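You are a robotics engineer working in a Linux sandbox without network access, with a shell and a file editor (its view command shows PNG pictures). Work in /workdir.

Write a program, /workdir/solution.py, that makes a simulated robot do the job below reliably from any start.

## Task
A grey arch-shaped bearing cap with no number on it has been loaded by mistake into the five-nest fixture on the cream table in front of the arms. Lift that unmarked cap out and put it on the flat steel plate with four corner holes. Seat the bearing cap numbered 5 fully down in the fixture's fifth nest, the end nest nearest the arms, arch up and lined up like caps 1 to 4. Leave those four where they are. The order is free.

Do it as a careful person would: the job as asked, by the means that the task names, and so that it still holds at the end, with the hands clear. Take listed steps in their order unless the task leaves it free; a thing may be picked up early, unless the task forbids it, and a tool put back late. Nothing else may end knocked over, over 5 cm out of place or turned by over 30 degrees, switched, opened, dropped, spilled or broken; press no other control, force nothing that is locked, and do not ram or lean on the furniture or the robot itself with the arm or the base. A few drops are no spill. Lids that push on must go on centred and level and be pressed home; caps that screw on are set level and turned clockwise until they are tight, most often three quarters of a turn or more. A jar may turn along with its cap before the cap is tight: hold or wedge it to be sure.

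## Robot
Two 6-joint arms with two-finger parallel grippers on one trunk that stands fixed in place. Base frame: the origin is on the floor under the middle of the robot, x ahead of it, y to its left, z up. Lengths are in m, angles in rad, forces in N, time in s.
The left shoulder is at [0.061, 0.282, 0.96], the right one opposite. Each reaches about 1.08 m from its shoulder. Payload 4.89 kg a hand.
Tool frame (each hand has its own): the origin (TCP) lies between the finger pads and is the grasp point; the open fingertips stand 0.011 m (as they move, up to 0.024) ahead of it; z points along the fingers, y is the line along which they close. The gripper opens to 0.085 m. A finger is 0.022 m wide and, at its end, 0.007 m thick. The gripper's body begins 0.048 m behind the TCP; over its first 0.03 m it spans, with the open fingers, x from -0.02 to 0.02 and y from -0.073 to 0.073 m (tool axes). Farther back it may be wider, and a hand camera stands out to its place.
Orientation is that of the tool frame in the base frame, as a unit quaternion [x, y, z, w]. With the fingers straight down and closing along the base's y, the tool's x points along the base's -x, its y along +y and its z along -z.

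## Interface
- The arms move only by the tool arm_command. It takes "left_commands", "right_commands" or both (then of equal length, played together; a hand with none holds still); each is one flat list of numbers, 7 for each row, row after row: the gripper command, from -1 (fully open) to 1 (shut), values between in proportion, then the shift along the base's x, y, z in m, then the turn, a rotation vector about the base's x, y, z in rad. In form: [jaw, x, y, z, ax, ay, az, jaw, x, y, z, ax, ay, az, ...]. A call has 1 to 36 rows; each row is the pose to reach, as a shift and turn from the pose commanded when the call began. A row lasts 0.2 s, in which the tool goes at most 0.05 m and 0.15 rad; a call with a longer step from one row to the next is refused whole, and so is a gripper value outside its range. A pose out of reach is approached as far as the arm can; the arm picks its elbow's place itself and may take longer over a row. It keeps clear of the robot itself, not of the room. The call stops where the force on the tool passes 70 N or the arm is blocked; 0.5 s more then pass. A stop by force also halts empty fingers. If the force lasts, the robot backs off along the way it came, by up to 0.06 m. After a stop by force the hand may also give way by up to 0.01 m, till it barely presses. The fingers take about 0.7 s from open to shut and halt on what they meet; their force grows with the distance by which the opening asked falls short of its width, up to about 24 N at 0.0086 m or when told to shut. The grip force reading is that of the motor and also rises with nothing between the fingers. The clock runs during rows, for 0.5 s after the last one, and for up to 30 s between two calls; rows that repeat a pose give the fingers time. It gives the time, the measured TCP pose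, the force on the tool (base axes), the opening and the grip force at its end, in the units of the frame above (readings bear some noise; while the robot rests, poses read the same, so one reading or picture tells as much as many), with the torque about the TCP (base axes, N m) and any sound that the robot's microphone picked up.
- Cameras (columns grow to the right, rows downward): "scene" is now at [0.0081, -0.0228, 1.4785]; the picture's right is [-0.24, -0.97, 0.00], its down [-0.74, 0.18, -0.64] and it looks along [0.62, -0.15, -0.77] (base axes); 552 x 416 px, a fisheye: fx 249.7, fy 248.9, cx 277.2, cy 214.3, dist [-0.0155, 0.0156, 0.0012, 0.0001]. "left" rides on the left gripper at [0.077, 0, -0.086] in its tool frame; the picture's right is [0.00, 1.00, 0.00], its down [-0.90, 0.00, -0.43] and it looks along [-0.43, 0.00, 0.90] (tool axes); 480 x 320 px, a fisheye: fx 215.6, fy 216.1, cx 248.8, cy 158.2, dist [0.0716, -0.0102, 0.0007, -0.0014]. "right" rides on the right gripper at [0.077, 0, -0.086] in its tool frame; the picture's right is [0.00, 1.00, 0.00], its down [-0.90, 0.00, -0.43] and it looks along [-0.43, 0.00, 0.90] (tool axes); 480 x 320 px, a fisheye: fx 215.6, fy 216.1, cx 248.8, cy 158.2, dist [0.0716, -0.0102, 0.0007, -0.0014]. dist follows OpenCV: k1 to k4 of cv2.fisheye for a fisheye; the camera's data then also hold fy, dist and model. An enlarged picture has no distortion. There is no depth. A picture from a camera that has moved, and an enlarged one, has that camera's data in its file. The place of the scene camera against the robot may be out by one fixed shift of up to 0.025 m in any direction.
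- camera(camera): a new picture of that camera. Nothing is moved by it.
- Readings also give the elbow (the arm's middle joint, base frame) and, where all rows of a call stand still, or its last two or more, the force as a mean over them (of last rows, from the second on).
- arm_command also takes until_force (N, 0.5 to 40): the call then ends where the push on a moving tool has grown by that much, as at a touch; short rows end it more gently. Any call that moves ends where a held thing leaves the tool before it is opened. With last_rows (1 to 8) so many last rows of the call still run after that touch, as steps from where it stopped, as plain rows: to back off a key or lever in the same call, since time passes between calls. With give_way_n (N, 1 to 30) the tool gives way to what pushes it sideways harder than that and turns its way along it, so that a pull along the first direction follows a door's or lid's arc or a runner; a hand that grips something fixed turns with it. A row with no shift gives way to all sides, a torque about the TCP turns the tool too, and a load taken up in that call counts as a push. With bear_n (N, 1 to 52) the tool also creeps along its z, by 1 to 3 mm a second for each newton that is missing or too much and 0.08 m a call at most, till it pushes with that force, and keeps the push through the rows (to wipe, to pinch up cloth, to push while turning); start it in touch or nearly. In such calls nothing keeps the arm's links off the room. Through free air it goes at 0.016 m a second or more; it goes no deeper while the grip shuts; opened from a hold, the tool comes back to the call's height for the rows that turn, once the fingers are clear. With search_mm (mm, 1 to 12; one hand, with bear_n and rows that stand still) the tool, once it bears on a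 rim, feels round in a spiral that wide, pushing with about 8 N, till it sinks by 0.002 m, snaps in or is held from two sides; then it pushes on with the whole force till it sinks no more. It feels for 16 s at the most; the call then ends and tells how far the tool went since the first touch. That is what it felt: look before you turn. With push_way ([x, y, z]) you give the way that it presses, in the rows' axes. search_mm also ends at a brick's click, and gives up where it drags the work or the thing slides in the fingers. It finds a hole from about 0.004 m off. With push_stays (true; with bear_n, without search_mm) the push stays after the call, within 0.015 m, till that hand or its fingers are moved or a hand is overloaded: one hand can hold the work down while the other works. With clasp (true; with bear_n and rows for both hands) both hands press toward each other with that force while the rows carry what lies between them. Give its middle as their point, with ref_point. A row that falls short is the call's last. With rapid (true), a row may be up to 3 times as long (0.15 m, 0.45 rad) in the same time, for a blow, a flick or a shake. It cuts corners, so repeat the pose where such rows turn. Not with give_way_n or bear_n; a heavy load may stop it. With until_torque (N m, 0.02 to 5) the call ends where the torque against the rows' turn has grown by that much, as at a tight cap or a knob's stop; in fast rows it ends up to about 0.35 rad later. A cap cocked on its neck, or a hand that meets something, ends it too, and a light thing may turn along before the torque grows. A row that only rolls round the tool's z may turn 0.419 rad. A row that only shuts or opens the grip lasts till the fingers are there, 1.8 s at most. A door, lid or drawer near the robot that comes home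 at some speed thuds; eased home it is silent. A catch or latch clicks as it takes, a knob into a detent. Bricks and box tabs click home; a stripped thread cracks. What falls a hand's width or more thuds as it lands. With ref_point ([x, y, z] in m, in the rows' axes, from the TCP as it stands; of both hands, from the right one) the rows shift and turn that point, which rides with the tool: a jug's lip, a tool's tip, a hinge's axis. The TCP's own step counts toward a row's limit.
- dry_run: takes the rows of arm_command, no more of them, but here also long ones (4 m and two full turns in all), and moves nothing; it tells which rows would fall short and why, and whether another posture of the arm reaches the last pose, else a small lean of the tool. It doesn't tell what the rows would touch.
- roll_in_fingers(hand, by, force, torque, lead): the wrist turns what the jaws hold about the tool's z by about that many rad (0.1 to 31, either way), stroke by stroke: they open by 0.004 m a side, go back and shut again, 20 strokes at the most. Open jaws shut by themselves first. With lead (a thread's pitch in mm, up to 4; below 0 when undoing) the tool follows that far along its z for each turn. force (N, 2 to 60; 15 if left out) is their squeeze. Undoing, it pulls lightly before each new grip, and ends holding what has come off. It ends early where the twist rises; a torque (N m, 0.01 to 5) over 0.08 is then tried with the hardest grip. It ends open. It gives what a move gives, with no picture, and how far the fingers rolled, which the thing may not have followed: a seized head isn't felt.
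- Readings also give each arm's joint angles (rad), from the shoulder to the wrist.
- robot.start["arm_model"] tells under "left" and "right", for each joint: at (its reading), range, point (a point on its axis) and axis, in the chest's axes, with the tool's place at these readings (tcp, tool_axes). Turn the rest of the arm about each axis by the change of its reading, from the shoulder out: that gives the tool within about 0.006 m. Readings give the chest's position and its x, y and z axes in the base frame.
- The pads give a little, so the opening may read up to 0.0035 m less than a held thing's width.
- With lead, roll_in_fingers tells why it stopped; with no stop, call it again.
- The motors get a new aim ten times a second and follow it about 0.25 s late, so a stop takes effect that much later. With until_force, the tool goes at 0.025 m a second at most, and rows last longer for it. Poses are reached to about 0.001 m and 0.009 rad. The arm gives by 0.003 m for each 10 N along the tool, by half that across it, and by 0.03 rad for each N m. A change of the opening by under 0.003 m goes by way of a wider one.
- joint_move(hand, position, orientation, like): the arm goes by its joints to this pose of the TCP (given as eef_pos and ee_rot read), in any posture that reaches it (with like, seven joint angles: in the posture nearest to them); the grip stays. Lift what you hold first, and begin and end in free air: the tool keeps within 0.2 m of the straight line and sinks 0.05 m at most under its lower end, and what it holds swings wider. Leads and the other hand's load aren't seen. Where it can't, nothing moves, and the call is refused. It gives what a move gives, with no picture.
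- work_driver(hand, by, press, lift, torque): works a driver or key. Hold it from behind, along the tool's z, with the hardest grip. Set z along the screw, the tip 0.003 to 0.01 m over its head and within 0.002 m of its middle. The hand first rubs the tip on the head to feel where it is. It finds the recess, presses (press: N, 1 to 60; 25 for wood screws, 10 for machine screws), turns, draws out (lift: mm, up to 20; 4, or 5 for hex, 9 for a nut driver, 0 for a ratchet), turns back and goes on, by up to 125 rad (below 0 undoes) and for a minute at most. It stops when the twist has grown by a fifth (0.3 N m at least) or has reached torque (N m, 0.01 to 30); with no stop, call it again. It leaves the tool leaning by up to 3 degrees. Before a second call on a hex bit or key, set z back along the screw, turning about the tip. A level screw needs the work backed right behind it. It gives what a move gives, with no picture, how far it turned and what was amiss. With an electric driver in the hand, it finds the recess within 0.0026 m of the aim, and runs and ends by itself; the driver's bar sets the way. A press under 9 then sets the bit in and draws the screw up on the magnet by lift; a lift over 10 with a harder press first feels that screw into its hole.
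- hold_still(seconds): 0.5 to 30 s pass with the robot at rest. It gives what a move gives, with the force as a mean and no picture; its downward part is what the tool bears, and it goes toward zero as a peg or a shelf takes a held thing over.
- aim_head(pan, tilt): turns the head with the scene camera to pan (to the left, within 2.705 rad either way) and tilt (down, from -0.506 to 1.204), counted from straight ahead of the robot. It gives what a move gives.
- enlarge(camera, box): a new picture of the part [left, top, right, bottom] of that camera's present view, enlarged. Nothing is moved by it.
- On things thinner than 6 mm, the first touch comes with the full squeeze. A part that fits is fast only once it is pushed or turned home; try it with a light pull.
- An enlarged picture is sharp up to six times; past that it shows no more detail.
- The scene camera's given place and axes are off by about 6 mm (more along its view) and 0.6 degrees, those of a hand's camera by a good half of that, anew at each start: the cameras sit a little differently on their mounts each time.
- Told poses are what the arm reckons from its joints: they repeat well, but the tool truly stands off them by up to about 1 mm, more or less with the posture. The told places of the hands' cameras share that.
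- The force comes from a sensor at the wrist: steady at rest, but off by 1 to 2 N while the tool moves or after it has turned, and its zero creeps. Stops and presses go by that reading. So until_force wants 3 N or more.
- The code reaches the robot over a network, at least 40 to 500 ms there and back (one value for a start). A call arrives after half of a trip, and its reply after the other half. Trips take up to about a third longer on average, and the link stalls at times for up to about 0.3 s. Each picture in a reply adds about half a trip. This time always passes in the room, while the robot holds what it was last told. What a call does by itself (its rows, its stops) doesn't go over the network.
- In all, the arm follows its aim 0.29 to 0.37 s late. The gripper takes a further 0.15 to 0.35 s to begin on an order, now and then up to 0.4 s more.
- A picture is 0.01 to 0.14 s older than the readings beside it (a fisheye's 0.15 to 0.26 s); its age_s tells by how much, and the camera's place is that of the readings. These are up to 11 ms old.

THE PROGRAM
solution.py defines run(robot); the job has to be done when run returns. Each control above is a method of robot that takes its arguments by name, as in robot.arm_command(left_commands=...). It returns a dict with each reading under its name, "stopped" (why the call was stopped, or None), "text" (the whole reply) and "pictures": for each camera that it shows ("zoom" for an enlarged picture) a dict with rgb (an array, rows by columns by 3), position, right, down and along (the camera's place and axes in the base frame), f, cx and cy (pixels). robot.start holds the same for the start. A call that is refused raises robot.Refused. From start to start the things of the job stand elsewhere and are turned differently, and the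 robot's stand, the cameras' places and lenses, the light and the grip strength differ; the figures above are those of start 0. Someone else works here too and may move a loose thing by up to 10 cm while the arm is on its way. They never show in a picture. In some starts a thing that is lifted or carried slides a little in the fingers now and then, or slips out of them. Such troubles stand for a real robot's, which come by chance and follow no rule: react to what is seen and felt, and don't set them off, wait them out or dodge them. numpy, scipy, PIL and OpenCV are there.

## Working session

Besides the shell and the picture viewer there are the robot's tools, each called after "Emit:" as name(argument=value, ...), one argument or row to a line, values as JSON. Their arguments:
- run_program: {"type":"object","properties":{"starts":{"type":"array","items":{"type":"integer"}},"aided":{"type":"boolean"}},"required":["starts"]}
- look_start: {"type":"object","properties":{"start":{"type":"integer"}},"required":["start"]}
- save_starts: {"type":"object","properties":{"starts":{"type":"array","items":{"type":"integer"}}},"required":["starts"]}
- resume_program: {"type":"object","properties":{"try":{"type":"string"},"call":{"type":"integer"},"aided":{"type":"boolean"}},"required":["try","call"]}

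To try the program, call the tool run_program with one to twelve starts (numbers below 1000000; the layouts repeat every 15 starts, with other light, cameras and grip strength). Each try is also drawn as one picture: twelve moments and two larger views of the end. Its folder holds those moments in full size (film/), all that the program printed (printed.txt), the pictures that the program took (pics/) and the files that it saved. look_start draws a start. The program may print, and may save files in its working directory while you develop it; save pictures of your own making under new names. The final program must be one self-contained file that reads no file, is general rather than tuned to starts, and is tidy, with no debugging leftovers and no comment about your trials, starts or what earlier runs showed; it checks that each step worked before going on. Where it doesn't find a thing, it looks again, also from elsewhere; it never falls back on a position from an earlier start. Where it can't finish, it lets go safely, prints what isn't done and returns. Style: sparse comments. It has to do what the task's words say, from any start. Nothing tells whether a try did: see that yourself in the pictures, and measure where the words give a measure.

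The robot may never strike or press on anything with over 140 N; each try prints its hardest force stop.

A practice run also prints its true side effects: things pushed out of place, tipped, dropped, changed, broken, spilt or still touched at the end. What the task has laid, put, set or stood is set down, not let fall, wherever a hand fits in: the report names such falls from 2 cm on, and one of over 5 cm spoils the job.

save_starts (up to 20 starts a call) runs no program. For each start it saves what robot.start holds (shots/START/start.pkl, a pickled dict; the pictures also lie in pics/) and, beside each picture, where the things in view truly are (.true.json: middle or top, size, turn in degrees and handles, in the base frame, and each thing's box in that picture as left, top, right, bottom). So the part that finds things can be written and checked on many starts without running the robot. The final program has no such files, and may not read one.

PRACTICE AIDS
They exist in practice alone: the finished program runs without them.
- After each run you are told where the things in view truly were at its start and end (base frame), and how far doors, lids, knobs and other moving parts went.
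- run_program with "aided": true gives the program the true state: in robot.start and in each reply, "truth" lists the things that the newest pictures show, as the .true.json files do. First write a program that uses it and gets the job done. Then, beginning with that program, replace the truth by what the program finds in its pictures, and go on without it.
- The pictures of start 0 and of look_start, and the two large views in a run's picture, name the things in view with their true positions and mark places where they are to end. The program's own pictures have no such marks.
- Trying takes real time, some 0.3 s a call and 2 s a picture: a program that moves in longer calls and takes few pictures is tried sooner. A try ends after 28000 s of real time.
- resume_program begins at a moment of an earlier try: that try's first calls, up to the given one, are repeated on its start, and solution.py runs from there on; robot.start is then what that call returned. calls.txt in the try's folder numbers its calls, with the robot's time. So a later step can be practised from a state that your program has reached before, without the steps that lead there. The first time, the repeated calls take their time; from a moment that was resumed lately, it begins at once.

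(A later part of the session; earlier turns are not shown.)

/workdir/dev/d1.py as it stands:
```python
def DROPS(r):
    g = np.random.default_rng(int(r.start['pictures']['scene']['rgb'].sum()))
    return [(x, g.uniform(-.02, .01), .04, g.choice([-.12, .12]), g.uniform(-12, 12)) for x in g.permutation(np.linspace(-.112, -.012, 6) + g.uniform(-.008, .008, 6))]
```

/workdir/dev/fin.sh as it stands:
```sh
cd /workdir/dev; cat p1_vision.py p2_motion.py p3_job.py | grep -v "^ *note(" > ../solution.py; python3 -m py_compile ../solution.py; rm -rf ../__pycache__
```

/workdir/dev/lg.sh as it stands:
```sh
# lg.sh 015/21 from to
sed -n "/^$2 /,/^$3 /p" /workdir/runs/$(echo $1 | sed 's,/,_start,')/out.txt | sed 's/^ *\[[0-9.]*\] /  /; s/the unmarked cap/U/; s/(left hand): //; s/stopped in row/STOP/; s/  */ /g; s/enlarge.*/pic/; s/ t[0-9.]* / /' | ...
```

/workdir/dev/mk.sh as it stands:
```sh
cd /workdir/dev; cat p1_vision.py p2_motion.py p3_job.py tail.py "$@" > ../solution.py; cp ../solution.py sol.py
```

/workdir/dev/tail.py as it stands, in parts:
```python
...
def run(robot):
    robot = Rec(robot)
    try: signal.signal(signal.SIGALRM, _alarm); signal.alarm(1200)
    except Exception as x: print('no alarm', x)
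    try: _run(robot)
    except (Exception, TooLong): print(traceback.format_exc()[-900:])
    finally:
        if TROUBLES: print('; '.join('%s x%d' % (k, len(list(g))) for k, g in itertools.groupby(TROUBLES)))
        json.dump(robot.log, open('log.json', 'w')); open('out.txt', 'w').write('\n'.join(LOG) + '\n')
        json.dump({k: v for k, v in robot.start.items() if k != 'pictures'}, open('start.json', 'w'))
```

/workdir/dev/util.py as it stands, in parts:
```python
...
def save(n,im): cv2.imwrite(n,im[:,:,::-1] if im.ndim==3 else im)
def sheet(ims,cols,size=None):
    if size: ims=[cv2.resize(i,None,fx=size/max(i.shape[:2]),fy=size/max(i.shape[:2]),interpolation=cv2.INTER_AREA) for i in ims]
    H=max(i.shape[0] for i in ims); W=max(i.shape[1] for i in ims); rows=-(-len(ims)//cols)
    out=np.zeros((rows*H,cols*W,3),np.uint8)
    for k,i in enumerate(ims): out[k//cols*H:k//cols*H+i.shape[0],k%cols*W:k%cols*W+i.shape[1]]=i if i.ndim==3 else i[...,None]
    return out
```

Emit:
run_program(
  starts=[44,45,46,47,48,49,50,51,52,53,54,55],
)

```text
start 44: the program ran to its end; ended at 124 s after 57 calls; force stops 0; side effects: none; picture: runs/025_start44/film.png
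truly, at the start (base frame, m): unmarked bearing cap middle [0.887, 0.12, 0.981], turned -180.0 degrees; steel end plate middle [0.7, 0.13, 0.996], turned -180.0 degrees; bearing cap middle [0.75, -0.04, 1.019], turned -180.0 degrees; fifth gantry nest top [0.888, 0.12, 0.952], turned -180.0 degrees
truly, at the end (base frame, m): unmarked bearing cap middle [0.685, 0.129, 1.031], turned 144.0 degrees; steel end plate middle [0.7, 0.13, 0.996], turned 180.0 degrees; bearing cap middle [0.888, 0.12, 0.981], turned 180.0 degrees; fifth gantry nest top [0.888, 0.12, 0.952], turned -180.0 degrees
truly, parts that move: fifth air clamp turns from 0 (shut) to 95 (open) degrees: 95 at the start, 95 to 95 on the way, 95 at the end; fourth air clamp turns from 0 (shut) to 95 (open) degrees: 95 at the start, 95 to 95 on the way, 95 at the end; third air clamp turns from 0 (shut) to 95 (open) degrees: 95 at the start, 95 to 95 on the way, 95 at the end; second air clamp turns from 0 (shut) to 95 (open) degrees: 95 at the start, 95 to 95 on the way, 95 at the end

start 45: the program ran to its end; ended at 131 s after 56 calls; force stops 0; side effects: none; picture: runs/025_start45/film.png
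truly, at the start (base frame, m): unmarked bearing cap middle [0.887, 0.17, 0.981], turned 180.0 degrees; steel end plate middle [0.7, 0.18, 0.996], turned 180.0 degrees; bearing cap middle [0.732, 0.029, 1.019], turned -28.0 degrees; fifth gantry nest top [0.888, 0.17, 0.952], turned 180.0 degrees
truly, at the end (base frame, m): unmarked bearing cap middle [0.685, 0.179, 1.031], turned 144.0 degrees; steel end plate middle [0.7, 0.18, 0.996], turned 180.0 degrees; bearing cap middle [0.887, 0.169, 0.981], turned 0.0 degrees; fifth gantry nest top [0.888, 0.17, 0.952], turned 180.0 degrees
truly, parts that move: fifth air clamp turns from 0 (shut) to 95 (open) degrees: 95 at the start, 95 to 95 on the way, 95 at the end; fourth air clamp turns from 0 (shut) to 95 (open) degrees: 95 at the start, 95 to 95 on the way, 95 at the end; third air clamp turns from 0 (shut) to 95 (open) degrees: 95 at the start, 95 to 95 on the way, 95 at the end; second air clamp turns from 0 (shut) to 95 (open) degrees: 95 at the start, 95 to 95 on the way, 95 at the end

start 46: the program ran to its end; ended at 199 s after 77 calls; force stops 0; side effects: none; picture: runs/025_start46/film.png
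truly, at the start (base frame, m): unmarked bearing cap middle [0.887, 0.17, 0.981], turned 180.0 degrees; steel end plate middle [0.7, 0.18, 0.996], turned 180.0 degrees; bearing cap middle [0.732, 0.042, 1.019], turned 2.0 degrees; fifth gantry nest top [0.888, 0.17, 0.952], turned 180.0 degrees
truly, at the end (base frame, m): unmarked bearing cap middle [0.684, 0.178, 1.031], turned 144.0 degrees; steel end plate middle [0.7, 0.18, 0.996], turned 180.0 degrees; bearing cap middle [0.886, 0.168, 0.981], turned 0.0 degrees; fifth gantry nest top [0.888, 0.17, 0.952], turned 180.0 degrees
truly, parts that move: fifth air clamp turns from 0 (shut) to 95 (open) degrees: 95 at the start, 95 to 95 on the way, 95 at the end; fourth air clamp turns from 0 (shut) to 95 (open) degrees: 95 at the start, 95 to 95 on the way, 95 at the end; third air clamp turns from 0 (shut) to 95 (open) degrees: 95 at the start, 95 to 95 on the way, 95 at the end; second air clamp turns from 0 (shut) to 95 (open) degrees: 95 at the start, 95 to 95 on the way, 95 at the end
cap 5 slipped out of the fingers x1; cap 5 did not come down on its place x1

start 47: the program ran to its end; ended at 131 s after 61 calls; force stops 0; side effects: none; picture: runs/025_start47/film.png
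truly, at the start (base frame, m): unmarked bearing cap middle [0.887, 0.17, 0.981], turned -180.0 degrees; steel end plate middle [0.7, 0.18, 0.996], turned -180.0 degrees; bearing cap middle [0.731, 0.012, 1.019], turned 162.0 degrees; fifth gantry nest top [0.888, 0.17, 0.952], turned -180.0 degrees
truly, at the end (base frame, m): unmarked bearing cap middle [0.684, 0.179, 1.031], turned 144.0 degrees; steel end plate middle [0.7, 0.18, 0.996], turned -180.0 degrees; bearing cap middle [0.887, 0.17, 0.981], turned -180.0 degrees; fifth gantry nest top [0.888, 0.17, 0.952], turned -180.0 degrees
truly, parts that move: fifth air clamp turns from 0 (shut) to 95 (open) degrees: 95 at the start, 95 to 95 on the way, 95 at the end; fourth air clamp turns from 0 (shut) to 95 (open) degrees: 95 at the start, 95 to 95 on the way, 95 at the end; third air clamp turns from 0 (shut) to 95 (open) degrees: 95 at the start, 95 to 95 on the way, 95 at the end; second air clamp turns from 0 (shut) to 95 (open) degrees: 95 at the start, 95 to 95 on the way, 95 at the end
cap 5 did not come down on its place x1

start 48: the program ran to its end; ended at 118 s after 55 calls; force stops 0; side effects: none; picture: runs/025_start48/film.png
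truly, at the start (base frame, m): unmarked bearing cap middle [0.887, 0.17, 0.981], turned 180.0 degrees; steel end plate middle [0.7, 0.18, 0.996], turned 180.0 degrees; bearing cap middle [0.73, 0.043, 1.019], turned 17.0 degrees; fifth gantry nest top [0.888, 0.17, 0.952], turned 180.0 degrees
truly, at the end (base frame, m): unmarked bearing cap middle [0.686, 0.179, 1.031], turned 144.0 degrees; steel end plate middle [0.7, 0.18, 0.996], turned 180.0 degrees; bearing cap middle [0.887, 0.169, 0.981], turned 0.0 degrees; fifth gantry nest top [0.888, 0.17, 0.952], turned 180.0 degrees
truly, parts that move: fifth air clamp turns from 0 (shut) to 95 (open) degrees: 95 at the start, 95 to 95 on the way, 95 at the end; fourth air clamp turns from 0 (shut) to 95 (open) degrees: 95 at the start, 95 to 95 on the way, 95 at the end; third air clamp turns from 0 (shut) to 95 (open) degrees: 95 at the start, 95 to 95 on the way, 95 at the end; second air clamp turns from 0 (shut) to 95 (open) degrees: 95 at the start, 95 to 95 on the way, 95 at the end

start 49: the program ran to its end; ended at 130 s after 56 calls; force stops 0; side effects: none; picture: runs/025_start49/film.png
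truly, at the start (base frame, m): unmarked bearing cap middle [0.887, 0.17, 0.981], turned 180.0 degrees; steel end plate middle [0.7, 0.18, 0.996], turned 180.0 degrees; bearing cap middle [0.738, 0.04, 1.019], turned 161.0 degrees; fifth gantry nest top [0.888, 0.17, 0.952], turned 180.0 degrees
truly, at the end (base frame, m): unmarked bearing cap middle [0.686, 0.178, 1.031], turned 144.0 degrees; steel end plate middle [0.7, 0.18, 0.996], turned 180.0 degrees; bearing cap middle [0.887, 0.169, 0.981], turned 180.0 degrees; fifth gantry nest top [0.888, 0.17, 0.952], turned 180.0 degrees
truly, parts that move: fifth air clamp turns from 0 (shut) to 95 (open) degrees: 95 at the start, 95 to 95 on the way, 95 at the end; fourth air clamp turns from 0 (shut) to 95 (open) degrees: 95 at the start, 95 to 95 on the way, 95 at the end; third air clamp turns from 0 (shut) to 95 (open) degrees: 95 at the start, 95 to 95 on the way, 95 at the end; second air clamp turns from 0 (shut) to 95 (open) degrees: 95 at the start, 95 to 95 on the way, 95 at the end

start 50: the program ran to its end; ended at 136 s after 59 calls; force stops 0; side effects: none; picture: runs/025_start50/film.png
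truly, at the start (base frame, m): unmarked bearing cap middle [0.887, 0.12, 0.981], turned 180.0 degrees; steel end plate middle [0.7, 0.13, 0.996], turned 180.0 degrees; bearing cap middle [0.731, -0.036, 1.019], turned 163.0 degrees; fifth gantry nest top [0.888, 0.12, 0.952], turned 180.0 degrees
truly, at the end (base frame, m): unmarked bearing cap middle [0.684, 0.129, 1.031], turned 144.0 degrees; steel end plate middle [0.7, 0.13, 0.996], turned 180.0 degrees; bearing cap middle [0.887, 0.118, 0.981], turned 180.0 degrees; fifth gantry nest top [0.888, 0.12, 0.952], turned 180.0 degrees
truly, parts that move: fifth air clamp turns from 0 (shut) to 95 (open) degrees: 95 at the start, 95 to 95 on the way, 95 at the end; fourth air clamp turns from 0 (shut) to 95 (open) degrees: 95 at the start, 95 to 95 on the way, 95 at the end; third air clamp turns from 0 (shut) to 95 (open) degrees: 95 at the start, 95 to 95 on the way, 95 at the end; second air clamp turns from 0 (shut) to 95 (open) degrees: 95 at the start, 95 to 95 on the way, 95 at the end

start 51: the program ran to its end; ended at 141 s after 69 calls; force stops 0; side effects: none; picture: runs/025_start51/film.png
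truly, at the start (base frame, m): unmarked bearing cap middle [0.887, 0.17, 0.981], turned 180.0 degrees; steel end plate middle [0.7, 0.18, 0.996], turned 180.0 degrees; bearing cap middle [0.75, 0.01, 1.019], turned 180.0 degrees; fifth gantry nest top [0.888, 0.17, 0.952], turned 180.0 degrees
truly, at the end (base frame, m): unmarked bearing cap middle [0.685, 0.179, 1.031], turned 144.0 degrees; steel end plate middle [0.7, 0.18, 0.996], turned 180.0 degrees; bearing cap middle [0.887, 0.17, 0.981], turned -180.0 degrees; fifth gantry nest top [0.888, 0.17, 0.952], turned 180.0 degrees
truly, parts that move: fifth air clamp turns from 0 (shut) to 95 (open) degrees: 95 at the start, 95 to 95 on the way, 95 at the end; fourth air clamp turns from 0 (shut) to 95 (open) degrees: 95 at the start, 95 to 95 on the way, 95 at the end; third air clamp turns from 0 (shut) to 95 (open) degrees: 95 at the start, 95 to 95 on the way, 95 at the end; second air clamp turns from 0 (shut) to 95 (open) degrees: 95 at the start, 95 to 95 on the way, 95 at the end
cap 5 did not come down on its place x2

start 52: the program ran to its end; ended at 120 s after 56 calls; force stops 0; side effects: none; picture: runs/025_start52/film.png
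truly, at the start (base frame, m): unmarked bearing cap middle [0.887, 0.12, 0.981], turned 180.0 degrees; steel end plate middle [0.7, 0.13, 0.996], turned 180.0 degrees; bearing cap middle [0.75, -0.04, 1.019], turned 180.0 degrees; fifth gantry nest top [0.888, 0.12, 0.952], turned 180.0 degrees
truly, at the end (base frame, m): unmarked bearing cap middle [0.685, 0.129, 1.031], turned 144.0 degrees; steel end plate middle [0.7, 0.13, 0.996], turned 180.0 degrees; bearing cap middle [0.887, 0.12, 0.981], turned 180.0 degrees; fifth gantry nest top [0.888, 0.12, 0.952], turned 180.0 degrees
truly, parts that move: fifth air clamp turns from 0 (shut) to 95 (open) degrees: 95 at the start, 95 to 95 on the way, 95 at the end; fourth air clamp turns from 0 (shut) to 95 (open) degrees: 95 at the start, 95 to 95 on the way, 95 at the end; third air clamp turns from 0 (shut) to 95 (open) degrees: 95 at the start, 95 to 95 on the way, 95 at the end; second air clamp turns from 0 (shut) to 95 (open) degrees: 95 at the start, 95 to 95 on the way, 95 at the end

start 53: the program ran to its end; ended at 123 s after 57 calls; force stops 0; side effects: none; picture: runs/025_start53/film.png
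truly, at the start (base frame, m): unmarked bearing cap middle [0.887, 0.17, 0.981], turned 180.0 degrees; steel end plate middle [0.7, 0.18, 0.996], turned 180.0 degrees; bearing cap middle [0.75, 0.01, 1.019], turned 180.0 degrees; fifth gantry nest top [0.888, 0.17, 0.952], turned 180.0 degrees
truly, at the end (base frame, m): unmarked bearing cap middle [0.686, 0.179, 1.031], turned 144.0 degrees; steel end plate middle [0.7, 0.18, 0.996], turned 180.0 degrees; bearing cap middle [0.887, 0.17, 0.981], turned 180.0 degrees; fifth gantry nest top [0.888, 0.17, 0.952], turned 180.0 degrees
truly, parts that move: fifth air clamp turns from 0 (shut) to 95 (open) degrees: 95 at the start, 95 to 95 on the way, 95 at the end; fourth air clamp turns from 0 (shut) to 95 (open) degrees: 95 at the start, 95 to 95 on the way, 95 at the end; third air clamp turns from 0 (shut) to 95 (open) degrees: 95 at the start, 95 to 95 on the way, 95 at the end; second air clamp turns from 0 (shut) to 95 (open) degrees: 95 at the start, 95 to 95 on the way, 95 at the end

start 54: the program ran to its end; ended at 158 s after 73 calls; force stops 0; side effects: none; picture: runs/025_start54/film.png
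truly, at the start (base frame, m): unmarked bearing cap middle [0.887, 0.12, 0.981], turned 180.0 degrees; steel end plate middle [0.7, 0.13, 0.996], turned 180.0 degrees; bearing cap middle [0.75, -0.04, 1.019], turned 180.0 degrees; fifth gantry nest top [0.888, 0.12, 0.952], turned 180.0 degrees
truly, at the end (base frame, m): unmarked bearing cap middle [0.685, 0.128, 1.031], turned 144.0 degrees; steel end plate middle [0.7, 0.13, 0.996], turned 180.0 degrees; bearing cap middle [0.887, 0.118, 0.981], turned 180.0 degrees; fifth gantry nest top [0.888, 0.12, 0.952], turned 180.0 degrees
truly, parts that move: fifth air clamp turns from 0 (shut) to 95 (open) degrees: 95 at the start, 95 to 95 on the way, 95 at the end; fourth air clamp turns from 0 (shut) to 95 (open) degrees: 95 at the start, 95 to 95 on the way, 95 at the end; third air clamp turns from 0 (shut) to 95 (open) degrees: 95 at the start, 95 to 95 on the way, 95 at the end; second air clamp turns from 0 (shut) to 95 (open) degrees: 95 at the start, 95 to 95 on the way, 95 at the end
cap 5 slipped out of the fingers x1

start 55: the program ran to its end; ended at 141 s after 55 calls; force stops 0; side effects: none; picture: runs/025_start55/film.png
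truly, at the start (base frame, m): unmarked bearing cap middle [0.887, 0.17, 0.981], turned 180.0 degrees; steel end plate middle [0.7, 0.18, 0.996], turned 180.0 degrees; bearing cap middle [0.75, 0.01, 1.019], turned 180.0 degrees; fifth gantry nest top [0.888, 0.17, 0.952], turned 180.0 degrees
truly, at the end (base frame, m): unmarked bearing cap middle [0.685, 0.179, 1.031], turned 144.0 degrees; steel end plate middle [0.7, 0.18, 0.996], turned 180.0 degrees; bearing cap middle [0.887, 0.169, 0.981], turned 180.0 degrees; fifth gantry nest top [0.888, 0.17, 0.952], turned 180.0 degrees
truly, parts that move: fifth air clamp turns from 0 (shut) to 95 (open) degrees: 95 at the start, 95 to 95 on the way, 95 at the end; fourth air clamp turns from 0 (shut) to 95 (open) degrees: 95 at the start, 95 to 95 on the way, 95 at the end; third air clamp turns from 0 (shut) to 95 (open) degrees: 95 at the start, 95 to 95 on the way, 95 at the end; second air clamp turns from 0 (shut) to 95 (open) degrees: 95 at the start, 95 to 95 on the way, 95 at the end
```

```bash
cd /workdir/dev && sh fin.sh; mkdir -p v3; cp p1_vision.py p2_motion.py p3_job.py v3/; cat sn.py; ls ../runs/025_start44/pics ../runs/025_start45/pics | grep png | tr '\n' ' '; sh lg.sh 025/51 36 69 | grep -v "^[0-9]* pic"
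```

```text
from vt import *
cols=int(sys.argv[1]); size=int(sys.argv[2]); ims=[]
for a in sys.argv[3:]:
    if '/' in a: r=Run(a); tag=a; continue
    im=r.get(int(a))['rgb'].copy(); cv2.putText(im,tag+' '+a,(5,18),0,.6,(255,255,0),2); ims.append(im)
save('t.png',sheet(ims,cols,size or None))
000_left.png 000_right.png 000_scene.png 005_scene.png 006_zoom.png 010_zoom.png 013_zoom.png 015_zoom.png 018_zoom.png 020_zoom.png 024_zoom.png 033_zoom.png 042_zoom.png 044_zoom.png 048_zoom.png 058_zoom.png 067_zoom.png 069_zoom.png 071_zoom.png 000_left.png 000_right.png 000_scene.png 005_scene.png 006_zoom.png 010_zoom.png 013_zoom.png 016_zoom.png 019_zoom.png 022_zoom.png 031_zoom.png 042_zoom.png 045_zoom.png 049_zoom.png 058_zoom.png 067_zoom.png 069_zoom.png 072_zoom.png 36 rows 3 at [0.7514, 0.0176, 1.0842] F [-0.9, 1.2, -0.2] w 0.0524 
 confirm cap 5 (0.764 0.703) <[751.1 9.9 990.6] [-0.2 -0.5 0.1]>
 grip -0.498 (0.024 <[ 0. 2.4 50. ] [ 111.6 -111.6 27.8]> 0.052)
39 rows 11 8 at [0.7505, 0.0123, 1.0403] F [0.2, 0.1, 0.2] w 0.0524 
41 rows 7 20 at [0.7505, 0.0124, 1.0685] F [-0.7, -0.4, -6.9] w 0.0240 
42 rows 13 at [0.8878, 0.1716, 1.0512] F [-0.5, 0.0, -6.3] w 0.0240 
 in hand 0.780 <[ 0.9 -1.1 -5.2] [-2.8 -0. -0. ]>
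45 rows 3 20 at [0.8877, 0.1717, 1.0598] F [-0.4, 0.5, -7.0] w 0.0240 
47 rows 13 10 at [0.8866, 0.1699, 1.0256] F [-0.7, -0.8, -6.7] w 0.0240 STOP 9 the force on the tool changed by as 
 touch True 0.015 <[ 0. -0.6 16.8] [-0.3 -0. -0.1]>
 in hand 0.777 <[-0.1 -2.8 -0.5] [-4.3 -0. -0.1]>
 TROUBLE cap 5 did not come down on its place
49 rows 8 20 at [0.8868, 0.1707, 1.0575] F [0.6, 0.1, -6.9] w 0.0240 
 in hand 0.816 <[-0.2 -0.6 -0. ] [-0.2 -0.1 -0. ]>
53 rows 13 10 at [0.8863, 0.1688, 1.0268] F [-0.5, 0.4, -4.6] w 0.0240 STOP 9 the force on the tool changed by as m
 touch True 0.001 <[-0.6 -0.5 17.4] [-0.1 -0. -0.2]>
 in hand 0.829 <[ 0.2 -0.1 0.2] [ 0.3 0.1 -0. ]>
 TROUBLE cap 5 did not come down on its place
55 rows 7 20 at [0.8869, 0.1691, 1.0549] F [0.2, 0.0, -6.4] w 0.0240 
 in hand 0.762 <[-0. 0.3 0.3] [-0.2 -0. 0. ]>
59 rows 14 10 at [0.8875, 0.1703, 1.0088] F [-0.2, -1.3, -2.5] w 0.0240 STOP 14 the force on the tool changed by as
 touch True 0.001 <[-0.2 -0. -0. ] [ 0. -0.2 0.1]>
61 rows 11 12 at [0.8873, 0.1746, 1.0521] F [-0.3, -0.2, -0.3] w 0.0496 
62 rows 3 at [0.8691, 0.2023, 1.0847] F [0.3, -0.5, 0.1] w 0.0496 
 confirm cap 5 (0.776) <[886.7 170.2 952.5] [-0.1 1.7 0.4]>
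 home? cap 5 <[ 0.6 0.8 -0.9] [-0. 0. 0.4]>
65 rows 7 at [0.7056, 0.2107, 1.1316] F [0.2, 0.2, -0.4] w 0.0852 
 confirm U (0.733) <[ 685. 178.5 1001.1] [ -0.9 1. -35.8]>
 confirm the plate (0.698) <[ 701.3 179.6 1005.4] [-0. 0. 0.1]>
 home? U <[-15.4 -0.7 -4.2] [ -0. 0. -36.]>
67 rows 8 at [0.8172, 0.2024, 1.0785] F [0.2, -0.5, 0.7] w 0.0852 
 confirm cap 5 (0.632) <[885.4 170.2 954.3] [-0.2 1.8 0.4]>
 contrast cap 5 63.708 163.402
69 rows 16 at [0.4195, 0.2998, 1.22] F [0.3, -0.3, 0.1] w 0.0852 
```

```bash
cd /workdir/dev && python3 - <<'E'
from util import *
ims=[cv2.imread(f'../runs/{p}')[:,:,::-1] for p in ('025_start44/pics/071_zoom.png','025_start45/pics/072_zoom.png')]
save('t.png',sheet(ims,2,600))
E
```

```text
(no output)
```

View /workdir/dev/t.png

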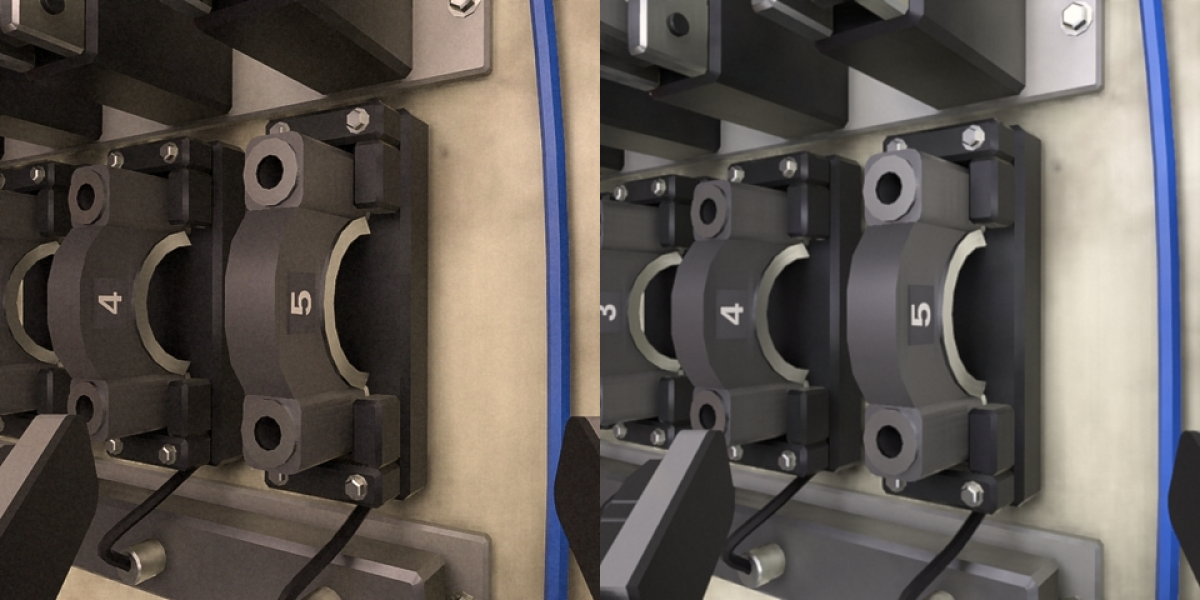

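View /workdir/runs/025_start46/film.png

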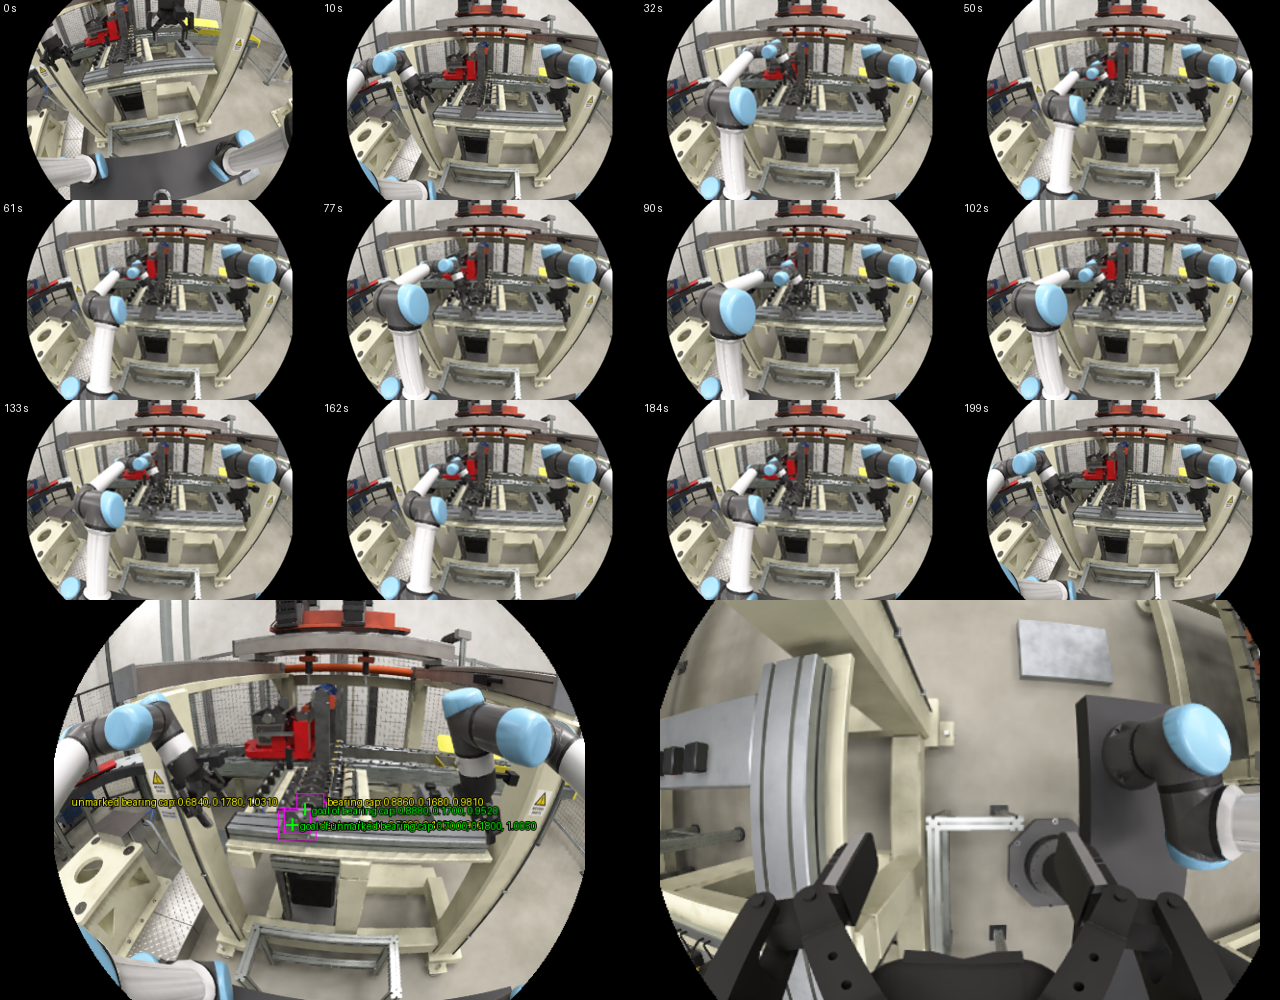

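```bash
cd /workdir/dev && sed -i 's/signal.alarm(1200)/signal.alarm(2400)/' tail.py && sh mk.sh drop.py d1.py && python3 -m py_compile ../solution.py && rm -rf ../__pycache__
```

```text
(no output)
```

Emit:
run_program(
  starts=[30,31,36,41],
)

```text
start 30: the program ran to its end; ended at 1392 s after 384 calls; force stops 0; side effects: none; picture: runs/026_start30/film.png
truly, at the start (base frame, m): unmarked bearing cap middle [0.887, 0.17, 0.981], turned 180.0 degrees; steel end plate middle [0.7, 0.18, 0.996], turned 180.0 degrees; bearing cap middle [0.732, 0.029, 1.019], turned -28.0 degrees; fifth gantry nest top [0.888, 0.17, 0.952], turned 180.0 degrees
truly, at the end (base frame, m): unmarked bearing cap middle [0.662, 0.183, 1.031], turned 141.0 degrees; steel end plate middle [0.678, 0.182, 0.996], turned 180.0 degrees; bearing cap middle [0.886, 0.169, 0.981], turned -180.0 degrees; fifth gantry nest top [0.888, 0.17, 0.952], turned 180.0 degrees; fifth air clamp middle [0.888, 0.06, 1.086], turned to 95.0 degrees (shut 0.0, open 95.0); bearing cap middle [0.981, 0.17, 0.981], turned 180.0 degrees; fourth air clamp middle [0.981, 0.06, 1.086], turned to 95.0 degrees (shut 0.0, open 95.0); bearing cap middle [1.074, 0.17, 0.981], turned 180.0 degrees; bearing cap middle [1.167, 0.17, 0.981], turned 180.0 degrees; bearing cap middle [1.26, 0.169, 0.981], turned 180.0 degrees
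truly, parts that move: fifth air clamp turns from 0 (shut) to 95 (open) degrees: 95 at the start, 95 to 95 on the way, 95 at the end; fourth air clamp turns from 0 (shut) to 95 (open) degrees: 95 at the start, 95 to 95 on the way, 95 at the end; third air clamp turns from 0 (shut) to 95 (open) degrees: 95 at the start, 95 to 95 on the way, 95 at the end; second air clamp turns from 0 (shut) to 95 (open) degrees: 95 at the start, 95 to 95 on the way, 95 at the end
41 -53 OK R0 [(' fingers EARLY', 1)]
58 -8 OK R0 R-2 -1,0,29,0,0 [(' fingers EARLY', 1), ('of the fingers', 1)]
110 -93 OK -55,-10,16,169,-89 R-179 R92 R94 R0 [('of the fingers', 2)]
194 -32 OK -63,14,18,-177,-48 R-179 R180 R94 R0 [(' fingers EARLY', 1), ('ped on its way', 1), ('of the fingers', 1), ('ped on its way', 1), ('of the fingers', 2)]
284 -66 OK -96,-1,-2,-112,1 R-90 R0 [(' fingers EARLY', 1), ('ped on its way', 1)]
345 -110 OK -101,-25,5,0,-9 -96,-17,7,0,1 -1,0,29,0,0 [('om round cap 5', 2)]

start 31: the program ran to its end; ended at 1486 s after 439 calls; force stops 0; side effects: end plate was pushed out of place; picture: runs/026_start31/film.png
truly, at the start (base frame, m): unmarked bearing cap middle [0.887, 0.17, 0.981], turned 180.0 degrees; steel end plate middle [0.7, 0.18, 0.996], turned 180.0 degrees; bearing cap middle [0.732, 0.042, 1.019], turned 2.0 degrees; fifth gantry nest top [0.888, 0.17, 0.952], turned 180.0 degrees
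truly, at the end (base frame, m): unmarked bearing cap middle [0.656, 0.217, 1.031], turned 173.0 degrees; steel end plate middle [0.666, 0.225, 0.996], turned -151.0 degrees; bearing cap middle [0.818, 0.023, 0.958], turned 179.0 degrees; fifth gantry nest top [0.888, 0.17, 0.952], turned 180.0 degrees; fifth air clamp middle [0.888, 0.06, 1.086], turned to 95.0 degrees (shut 0.0, open 95.0); bearing cap middle [0.981, 0.17, 0.981], turned 180.0 degrees; fourth air clamp middle [0.981, 0.06, 1.086], turned to 95.0 degrees (shut 0.0, open 95.0); bearing cap middle [1.074, 0.17, 0.981], turned 180.0 degrees
truly, parts that move: fifth air clamp turns from 0 (shut) to 95 (open) degrees: 95 at the start, 95 to 95 on the way, 95 at the end; fourth air clamp turns from 0 (shut) to 95 (open) degrees: 95 at the start, 95 to 95 on the way, 95 at the end; third air clamp turns from 0 (shut) to 95 (open) degrees: 95 at the start, 95 to 95 on the way, 95 at the end; second air clamp turns from 0 (shut) to 95 (open) degrees: 95 at the start, 95 to 95 on the way, 95 at the end; table stop button slides from 0 (shut) to 4 (open) mm: -0 at the start, -0 to -0 on the way, -0 at the end
43 -91 OK -50,-4,-1,80,-1 -49,-5,4,68,1 -48,-4,10,74,0 R0 [('om round cap 5', 4)]
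123 -17 OK 8,4,34,88,-19 R0 []
159 -45 OK -59,-4,5,0,-1 0,0,29,0,0 []
195 -30 OK -55,-5,6,0,-4 R0 []
230 -120 OK -110,-1,7,-9,0 -61,-2,0,106,-2 -94,1,-1,71,-1 -70,0,1,115,0 -58,-29,0,104,-1 R90 R0 [('om round cap 5', 2), ('of the fingers', 1), ('ped on its way', 1), ('om round cap 5', 2), ('r where it was', 1)]
le "solution.py", line 934, in locate
    if any(self.search(thing, view, stances) for stances in thing.stances):
       ~~~^^^^^^^^^^^^^^^^^^^^^^^^^^^^^^^^^^^^^^^^^^^^^^^^^^^^^^^^^^^^^^^^
  File "solution.py", line 934, in <genexpr>
    if any(self.search(thing, view, stances) for stances in thing.stances):
           ~~~~~~~~~~~^^^^^^^^^^^^^^^^^^^^^^
  File "solution.py", line 909, in search
    poses = scan(view, thing.rough_shape, stances, spots[view.frames(spots)], 0.06, 0.002)
  File "solution.py", line 402, in scan
    scores = np.tensordot(wanted, windows[:, rows, columns], 2)
    res = dot(at, bt)
  File "solution.py", line 1258, in _alarm
    def _alarm(*a): raise TooLong()
                    ^^^^^^^^^^^^^^^
<run_path>.TooLong

cap 5 slipped out of the fingers EARLY x1; the fingers have no room round cap 5 x1; cap 5 slipped out of the fingers x1; cap 5 was not found x1

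start 36: the program ran to its end; ended at 696 s after 285 calls; force stops 0; side effects: none; picture: runs/026_start36/film.png
truly, at the start (base frame, m): unmarked bearing cap middle [0.887, 0.17, 0.981], turned 180.0 degrees; steel end plate middle [0.7, 0.18, 0.996], turned 180.0 degrees; bearing cap middle [0.75, 0.01, 1.019], turned 180.0 degrees; fifth gantry nest top [0.888, 0.17, 0.952], turned 180.0 degrees
truly, at the end (base frame, m): unmarked bearing cap middle [0.67, 0.178, 1.031], turned 144.0 degrees; steel end plate middle [0.685, 0.178, 0.996], turned -179.0 degrees; bearing cap middle [0.667, 0.031, 1.019], turned 3.0 degrees; fifth gantry nest top [0.888, 0.17, 0.952], turned 180.0 degrees; fifth air clamp middle [0.888, 0.06, 1.086], turned to 95.0 degrees (shut 0.0, open 95.0); fourth air clamp middle [0.981, 0.06, 1.086], turned to 95.0 degrees (shut 0.0, open 95.0); bearing cap middle [0.981, 0.17, 0.981], turned 180.0 degrees; bearing cap middle [1.074, 0.17, 0.981], turned 180.0 degrees
truly, parts that move: fifth air clamp turns from 0 (shut) to 95 (open) degrees: 95 at the start, 95 to 95 on the way, 95 at the end; fourth air clamp turns from 0 (shut) to 95 (open) degrees: 95 at the start, 95 to 95 on the way, 95 at the end; third air clamp turns from 0 (shut) to 95 (open) degrees: 95 at the start, 95 to 95 on the way, 95 at the end; second air clamp turns from 0 (shut) to 95 (open) degrees: 95 at the start, 95 to 95 on the way, 95 at the end
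56 -4 OK 19,-14,34,89,-1 R0 [('of the fingers', 1), ('ped on its way', 1)]
95 -53 OK -50,-15,10,42,-3 -49,-5,3,70,1 -48,-4,10,75,0 R0 [('om round cap 5', 4)]
170 -90 OK -41,-1,6,0,0 0,-1,28,0,0 [(' fingers EARLY', 1)]
202 -118 OK -1,-1,29,0,0 [('free way EARLY', 1)]
224 -78 OK -49,4,5,0,6 0,-1,29,0,0 []
258 -28 OK -59,-2,0,-75,1 R0 []

start 41: the program ran to its end; ended at 875 s after 334 calls; force stops 0; side effects: none; picture: runs/026_start41/film.png
truly, at the start (base frame, m): unmarked bearing cap middle [0.887, 0.12, 0.981], turned -180.0 degrees; steel end plate middle [0.7, 0.13, 0.996], turned -180.0 degrees; bearing cap middle [0.75, -0.04, 1.019], turned -180.0 degrees; fifth gantry nest top [0.888, 0.12, 0.952], turned -180.0 degrees
truly, at the end (base frame, m): unmarked bearing cap middle [0.664, 0.127, 1.031], turned 144.0 degrees; steel end plate middle [0.679, 0.128, 0.996], turned 179.0 degrees; bearing cap middle [0.886, 0.118, 0.981], turned 180.0 degrees; fifth gantry nest top [0.888, 0.12, 0.952], turned -180.0 degrees; fifth air clamp middle [0.888, 0.011, 1.086], turned to 95.0 degrees (shut 0.0, open 95.0); bearing cap middle [0.981, 0.12, 0.981], turned -180.0 degrees; fourth air clamp middle [0.981, 0.011, 1.086], turned to 95.0 degrees (shut 0.0, open 95.0); bearing cap middle [1.074, 0.12, 0.981], turned -180.0 degrees; bearing cap middle [1.167, 0.12, 0.981], turned -180.0 degrees; bearing cap middle [1.26, 0.12, 0.981], turned -180.0 degrees
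truly, parts that move: fifth air clamp turns from 0 (shut) to 95 (open) degrees: 95 at the start, 95 to 95 on the way, 95 at the end; fourth air clamp turns from 0 (shut) to 95 (open) degrees: 95 at the start, 95 to 95 on the way, 95 at the end; third air clamp turns from 0 (shut) to 95 (open) degrees: 95 at the start, 95 to 95 on the way, 95 at the end; second air clamp turns from 0 (shut) to 95 (open) degrees: 95 at the start, 95 to 95 on the way, 95 at the end
45 -10 OK 2,-3,39,0,-1 0,-1,29,0,0 []
81 -49 OK -55,-16,4,4,-5 0,-1,29,0,0 []
116 -78 OK -115,-28,10,5,-2 -109,-29,6,-10,-2 -99,-18,5,6,4 0,-1,29,0,0 [('om round cap 5', 2)]
168 -35 OK -50,-37,10,42,0 -51,-18,9,45,-1 -101,-14,9,-31,-2 -99,-7,10,-37,-2 -100,-2,10,-31,-3 -51,-3,3,80,-1 R0 [('om round cap 5', 6)]
259 -116 OK -65,-8,0,108,-2 R91 R0 []
312 -96 OK -99,7,4,0,-3 0,-1,28,0,0 []
```

```bash
cd /workdir/dev; sh fin.sh
```

```text
(no output)
```

```bash
cd /workdir/dev; grep -n "the plate" ../runs/026_start31/out.txt | sed 's/  */ /g' | awk '{k=int($7/4)" "int($8/4); if(k!=p)print; p=k}' | cut -c1-120 | tail -22; grep -n "DROP" ../runs/026_start31/out.txt | tail -1;  sh lg.sh 026/31 365 439 | grep -v "^[0-9]* pic" | grep -v "confirm U\|confirm the plate" | head -80
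```

```text
17: [16.9] search the plate 45 0.805 <[ 701.6 179.6 1003.4] [ 0. -0. -0.2]>
18: [17.0] confirm the plate (0.806) <[ 701.6 179.6 1003.4] [ 0. -0. -0.2]>
360: [196.7] confirm the plate (0.195) <[ 708.3 177.5 1004.4] [-0. 0. 0.4]>
394: [201.7] confirm the plate (0.788) <[ 676.7 177.5 1003.6] [-0. -0. 0.3]>
482: [371.9] confirm the plate (0.698) <[ 675.6 177.5 1003.9] [0. 0. 0.2]>
578: [448.0] confirm the plate (0.339) <[668.8 195.3 995.1] [ 0. 0. -15.5]>
633: [522.5] confirm the plate (0.280) <[ 674.9 183.7 1007.9] [-0. -0. -9.1]>
641: [547.1] confirm the plate (0.321) <[667.9 187.1 998.2] [ 0. -0. -0.]>
655: [596.5] confirm the plate (0.434) <[ 685. 179.3 1054.7] [ 0. 0. -0.1]>
680: [673.0] confirm the plate (0.342) <[671.1 194.6 985.6] [ 0. 0. -8.7]>
688: [693.5] confirm the plate (0.275) <[ 675. 184.1 1007.7] [ 0. -0. -0.3]>
705: [745.9] confirm the plate (0.401) <[ 686.7 171.7 1033.4] [0. 0. 5.]>
553:   [442.4] DROP (-0.077 -0.002 0.040 0.120 -3.747)
 confirm cap 5 (0.231) <[745. 164.1 789.9] [22. 11.5 -2.4]>
366 rows 5 at [0.807, 0.2099, 1.1515] F [0.7, 0.5, 0.8] w 0.0853 
 search cap 5 45 0.315 <[767.9 104.5 921.3] [ 6.3 7.9 -0.8]>
 search cap 5 1872 0.629 <[805. 176.6 952.5] [-10.6 85.2 1.2]>
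368 rows 5 at [0.8143, 0.2131, 1.0565] F [2.2, -0.2, 1.8] w 0.0853 
 confirm cap 5 (0.628 0.493) <[801.5 177.9 956.7] [ -3.5 104.8 2.4]>
 home? cap 5 <[-86. 8.2 4.7] [ -3.7 104.8 2.5]>
 grip 24.485 (0.032 <[-14.5 40.5 2.1] [ 0. 91. 0.]> 0.060)
371 rows 14 at [0.8075, 0.2187, 1.0174] F [6.7, -0.7, 1.9] w 0.0601 
 confirm cap 5 (0.550 0.596 0.568) <[800.9 178.1 958.3] [ -3.1 104.9 2.9]>
 grip 24.485 (0.032 <[-14.5 40.5 2.1] [ 0. 91. 0.]> 0.060)
374 rows 11 8 at [0.8046, 0.2192, 0.9721] F [0.5, 0.5, -0.1] w 0.0601 
376 rows 11 20 at [0.8057, 0.2192, 1.0186] F [0.4, -0.1, -6.0] w 0.0291 
377 rows 10 at [0.6772, 0.0707, 1.0651] F [-0.1, -0.4, -5.2] w 0.0288 
 in hand 0.690 <[-1.6 -0.9 1.5] [-0. 8.7 0.1]>
380 rows 3 20 at [0.6781, 0.0703, 1.0731] F [0.2, -0.3, -6.2] w 0.0288 
381 rows 3 at [0.6744, 0.0711, 1.0668] F [-0.1, 0.0, -5.3] w 0.0288 
382 rows 14 10 at [0.6748, 0.0715, 1.0167] F [1.1, -0.5, -5.1] w 0.0288 STOP 14 the force on the tool changed by as
 touch True 20.185 <[ 1.8 -0. 0.5] [-0. -0.3 -0.4]>
384 rows 11 12 at [0.6646, 0.0714, 1.0595] F [0.1, 0.0, -0.6] w 0.0409 
385 rows 16 at [0.7247, 0.0627, 1.106] F [-5.9, 1.1, -2.4] w 0.0403 
 confirm cap 5 (0.645) <[ 678.4 29.9 1004.7] [ 0.2 90.2 0. ]>
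 home? cap 5 <[-208.7 -140.1 52.7] [ 0. 90.2 0.2]>
 grip 13.351 (0.033 <[-13.9 0. 41. ] [-69.3 69.3 -69.3]> 0.061)
389 rows 6 at [0.7192, 0.0299, 1.0621] F [-6.5, 0.5, -2.7] w 0.0608 
 confirm cap 5 (0.627 0.627) <[ 678.2 29.8 1003.4] [ 0.1 89.4 -0.2]>
 grip 13.345 (0.033 <[-13.9 0. 41. ] [-69.3 69.3 -69.3]> 0.061)
392 rows 11 8 at [0.7192, 0.0299, 1.0176] F [0.1, 0.4, 0.2] w 0.0608 
394 rows 7 20 at [0.7198, 0.03, 1.0448] F [-0.3, 0.1, -6.0] w 0.0307 
395 rows 17 at [0.6517, 0.03, 1.0516] F [3.2, -1.1, 6.1] w 0.0000 STOP 17 the held thing left the tool; the command
 TROUBLE cap 5 slipped out of the fingers
396 rows 16 at [0.6842, 0.0628, 1.1021] F [0.6, 0.3, 0.4] w 0.0000 
 confirm cap 5 (0.241) <[656.9 31.2 938.6] [ 0.4 6.4 -0.2]>
399 rows 3 at [0.6915, 0.0621, 1.1514] F [0.0, 0.1, 0.5] w 0.0853 
 search cap 5 45 0.354 <[796.9 66.7 959.4] [15.1 -2.1 3.5]>
 search cap 5 1872 0.343 <[780.6 96.6 978.1] [ 12.2 170.8 -31.6]>
401 rows 6 at [0.7852, 0.1427, 1.1527] F [0.3, -0.1, 0.4] w 0.0853 
 search cap 5 45 0.326 <[ 797. -13.6 1001.1] [-8.8 1.5 0.5]>
 search cap 5 1872 0.616 <[831.8 40.3 952.1] [ 31.5 -71.2 54.1]>
403 rows 6 at [0.7965, 0.0496, 1.0612] F [0.7, 0.1, 1.8] w 0.0853 
 confirm cap 5 (0.647 0.701) <[833.4 47.1 963.2] [ 35.2 -100.4 57.4]>
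405 rows 8 at [0.8483, 0.2022, 1.0536] F [0.3, 0.5, 0.3] w 0.0853 
 search cap 5 45 0.316 <[789.3 101.7 919.7] [-27.7 18.9 4.6]>
 search cap 5 1872 0.285 <[800.6 134.9 975.6] [-18.8 21.7 3.7]>
407 rows 4 at [0.9141, 0.2018, 1.0931] F [0.2, 0.4, 1.8] w 0.0853 
 search cap 5 45 0.300 <[924.8 176.7 996.5] [18. -6.4 0.6]>
 search cap 5 1872 0.300 <[924.8 159. 996.6] [-18.6 -6.3 -0.9]>
409 rows 11 at [0.7919, -0.018, 1.1509] F [0.3, 0.3, 0.4] w 0.0853 
 search cap 5 45 0.351 <[ 772. -143.3 940.3] [-6.8 4.9 0.3]>
 search cap 5 1872 0.308 <[ 637.3 -43.6 1036.5] [ 6.6 119.4 -15.6]>
411 rows 12 at [0.7669, 0.2834, 1.1558] F [0.7, 0.0, 0.8] w 0.0853 
 search cap 5 45 0.535 <[652.4 304.6 997.4] [0.6 2.1 4.8]>
413 rows 5 at [0.6776, 0.2924, 1.1456] F [-0.6, -0.2, -0.7] w 0.0853 
 confirm cap 5 (0.743 0.475) <[ 656. 217.1 1001.4] [ 0.3 -1.1 -7.2]>
 search cap 5 1872 0.668 <[640.3 305.7 990.3] [-0.5 24.1 -8.9]>
 confirm cap 5 (0.755 0.538) <[ 655.8 217.5 1001.5] [ 0.8 -0.8 -7.5]>
417 rows 16 at [0.7751, -0.1235, 1.1483] F [0.7, 0.6, 1.1] w 0.0853 
 search cap 5 45 0.267 <[788.1 -56. 918.7] [21.6 -0.3 -0.9]>
 search cap 5 1872 0.269 <[ 755.6 -240.8 1067.1] [ -0.9 -169.4 -7.3]>
 TROUBLE cap 5 was not found
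419 rows 6 20 at [0.7669, -0.1235, 1.1679] F [0.0, -0.3, -0.4] w 0.0853 
420 rows 9 at [0.6844, 0.063, 1.1014] F [-1.5, 0.0, -1.4] w 0.0853 
 confirm cap 5 (0.245) <[656.9 32.1 938.7] [ 0.1 6.3 -0.1]>
422 rows 3 at [0.6913, 0.0621, 1.1526] F [-1.0, 0.1, -1.1] w 0.0853 
 search cap 5 45 0.384 <[796.6 66.4 956.2] [14.7 -1.7 4.4]>
 search cap 5 1872 0.388 <[772.7 86.4 968.9] [-13.8 -5.8 -0.8]>
424 rows 6 at [0.7852, 0.1423, 1.1518] F [-1.0, -0.1, -0.8] w 0.0853 
 search cap 5 45 0.290 <[769.3 -2.3 915.8] [ 4.6 3.4 -0.9]>
 search cap 5 1872 0.584 <[831.8 40.2 953. ] [ 31.1 -69.7 54.5]>
426 rows 6 at [0.7965, 0.0498, 1.0635] F [-1.0, -0.9, 0.5] w 0.0853 
 confirm cap 5 (0.656 0.671) <[833.5 47. 962.9] [ 34.7 -99.9 57.8]>
428 rows 8 at [0.8483, 0.202, 1.0539] F [-1.5, -0.5, -1.1] w 0.0853 
 search cap 5 45 0.309 <[789.1 102. 919.4] [-27.5 19. 4.6]>
 search cap 5 1872 0.298 <[789.4 112.6 919.6] [-15.4 19. 2.8]>
430 rows 4 at [0.9145, 0.2026, 1.0924] F [-0.3, -0.4, 0.4] w 0.0853 
 search cap 5 45 0.297 <[924.9 159.4 996. ] [-18.8 -6.3 -0.8]>
 search cap 5 1872 0.295 <[924.9 177. 995.9] [18. -6.4 0.7]>
432 rows 11 at [0.7922, -0.0187, 1.1521] F [-0.6, -0.1, -0.4] w 0.0853 
 search cap 5 45 0.326 <[ 771.7 -149. 937.5] [-13.9 4.7 0.8]>
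 search cap 5 1872 0.796 <[834. 47.5 966.9] [ 37.8 -100.8 55.4]>
```

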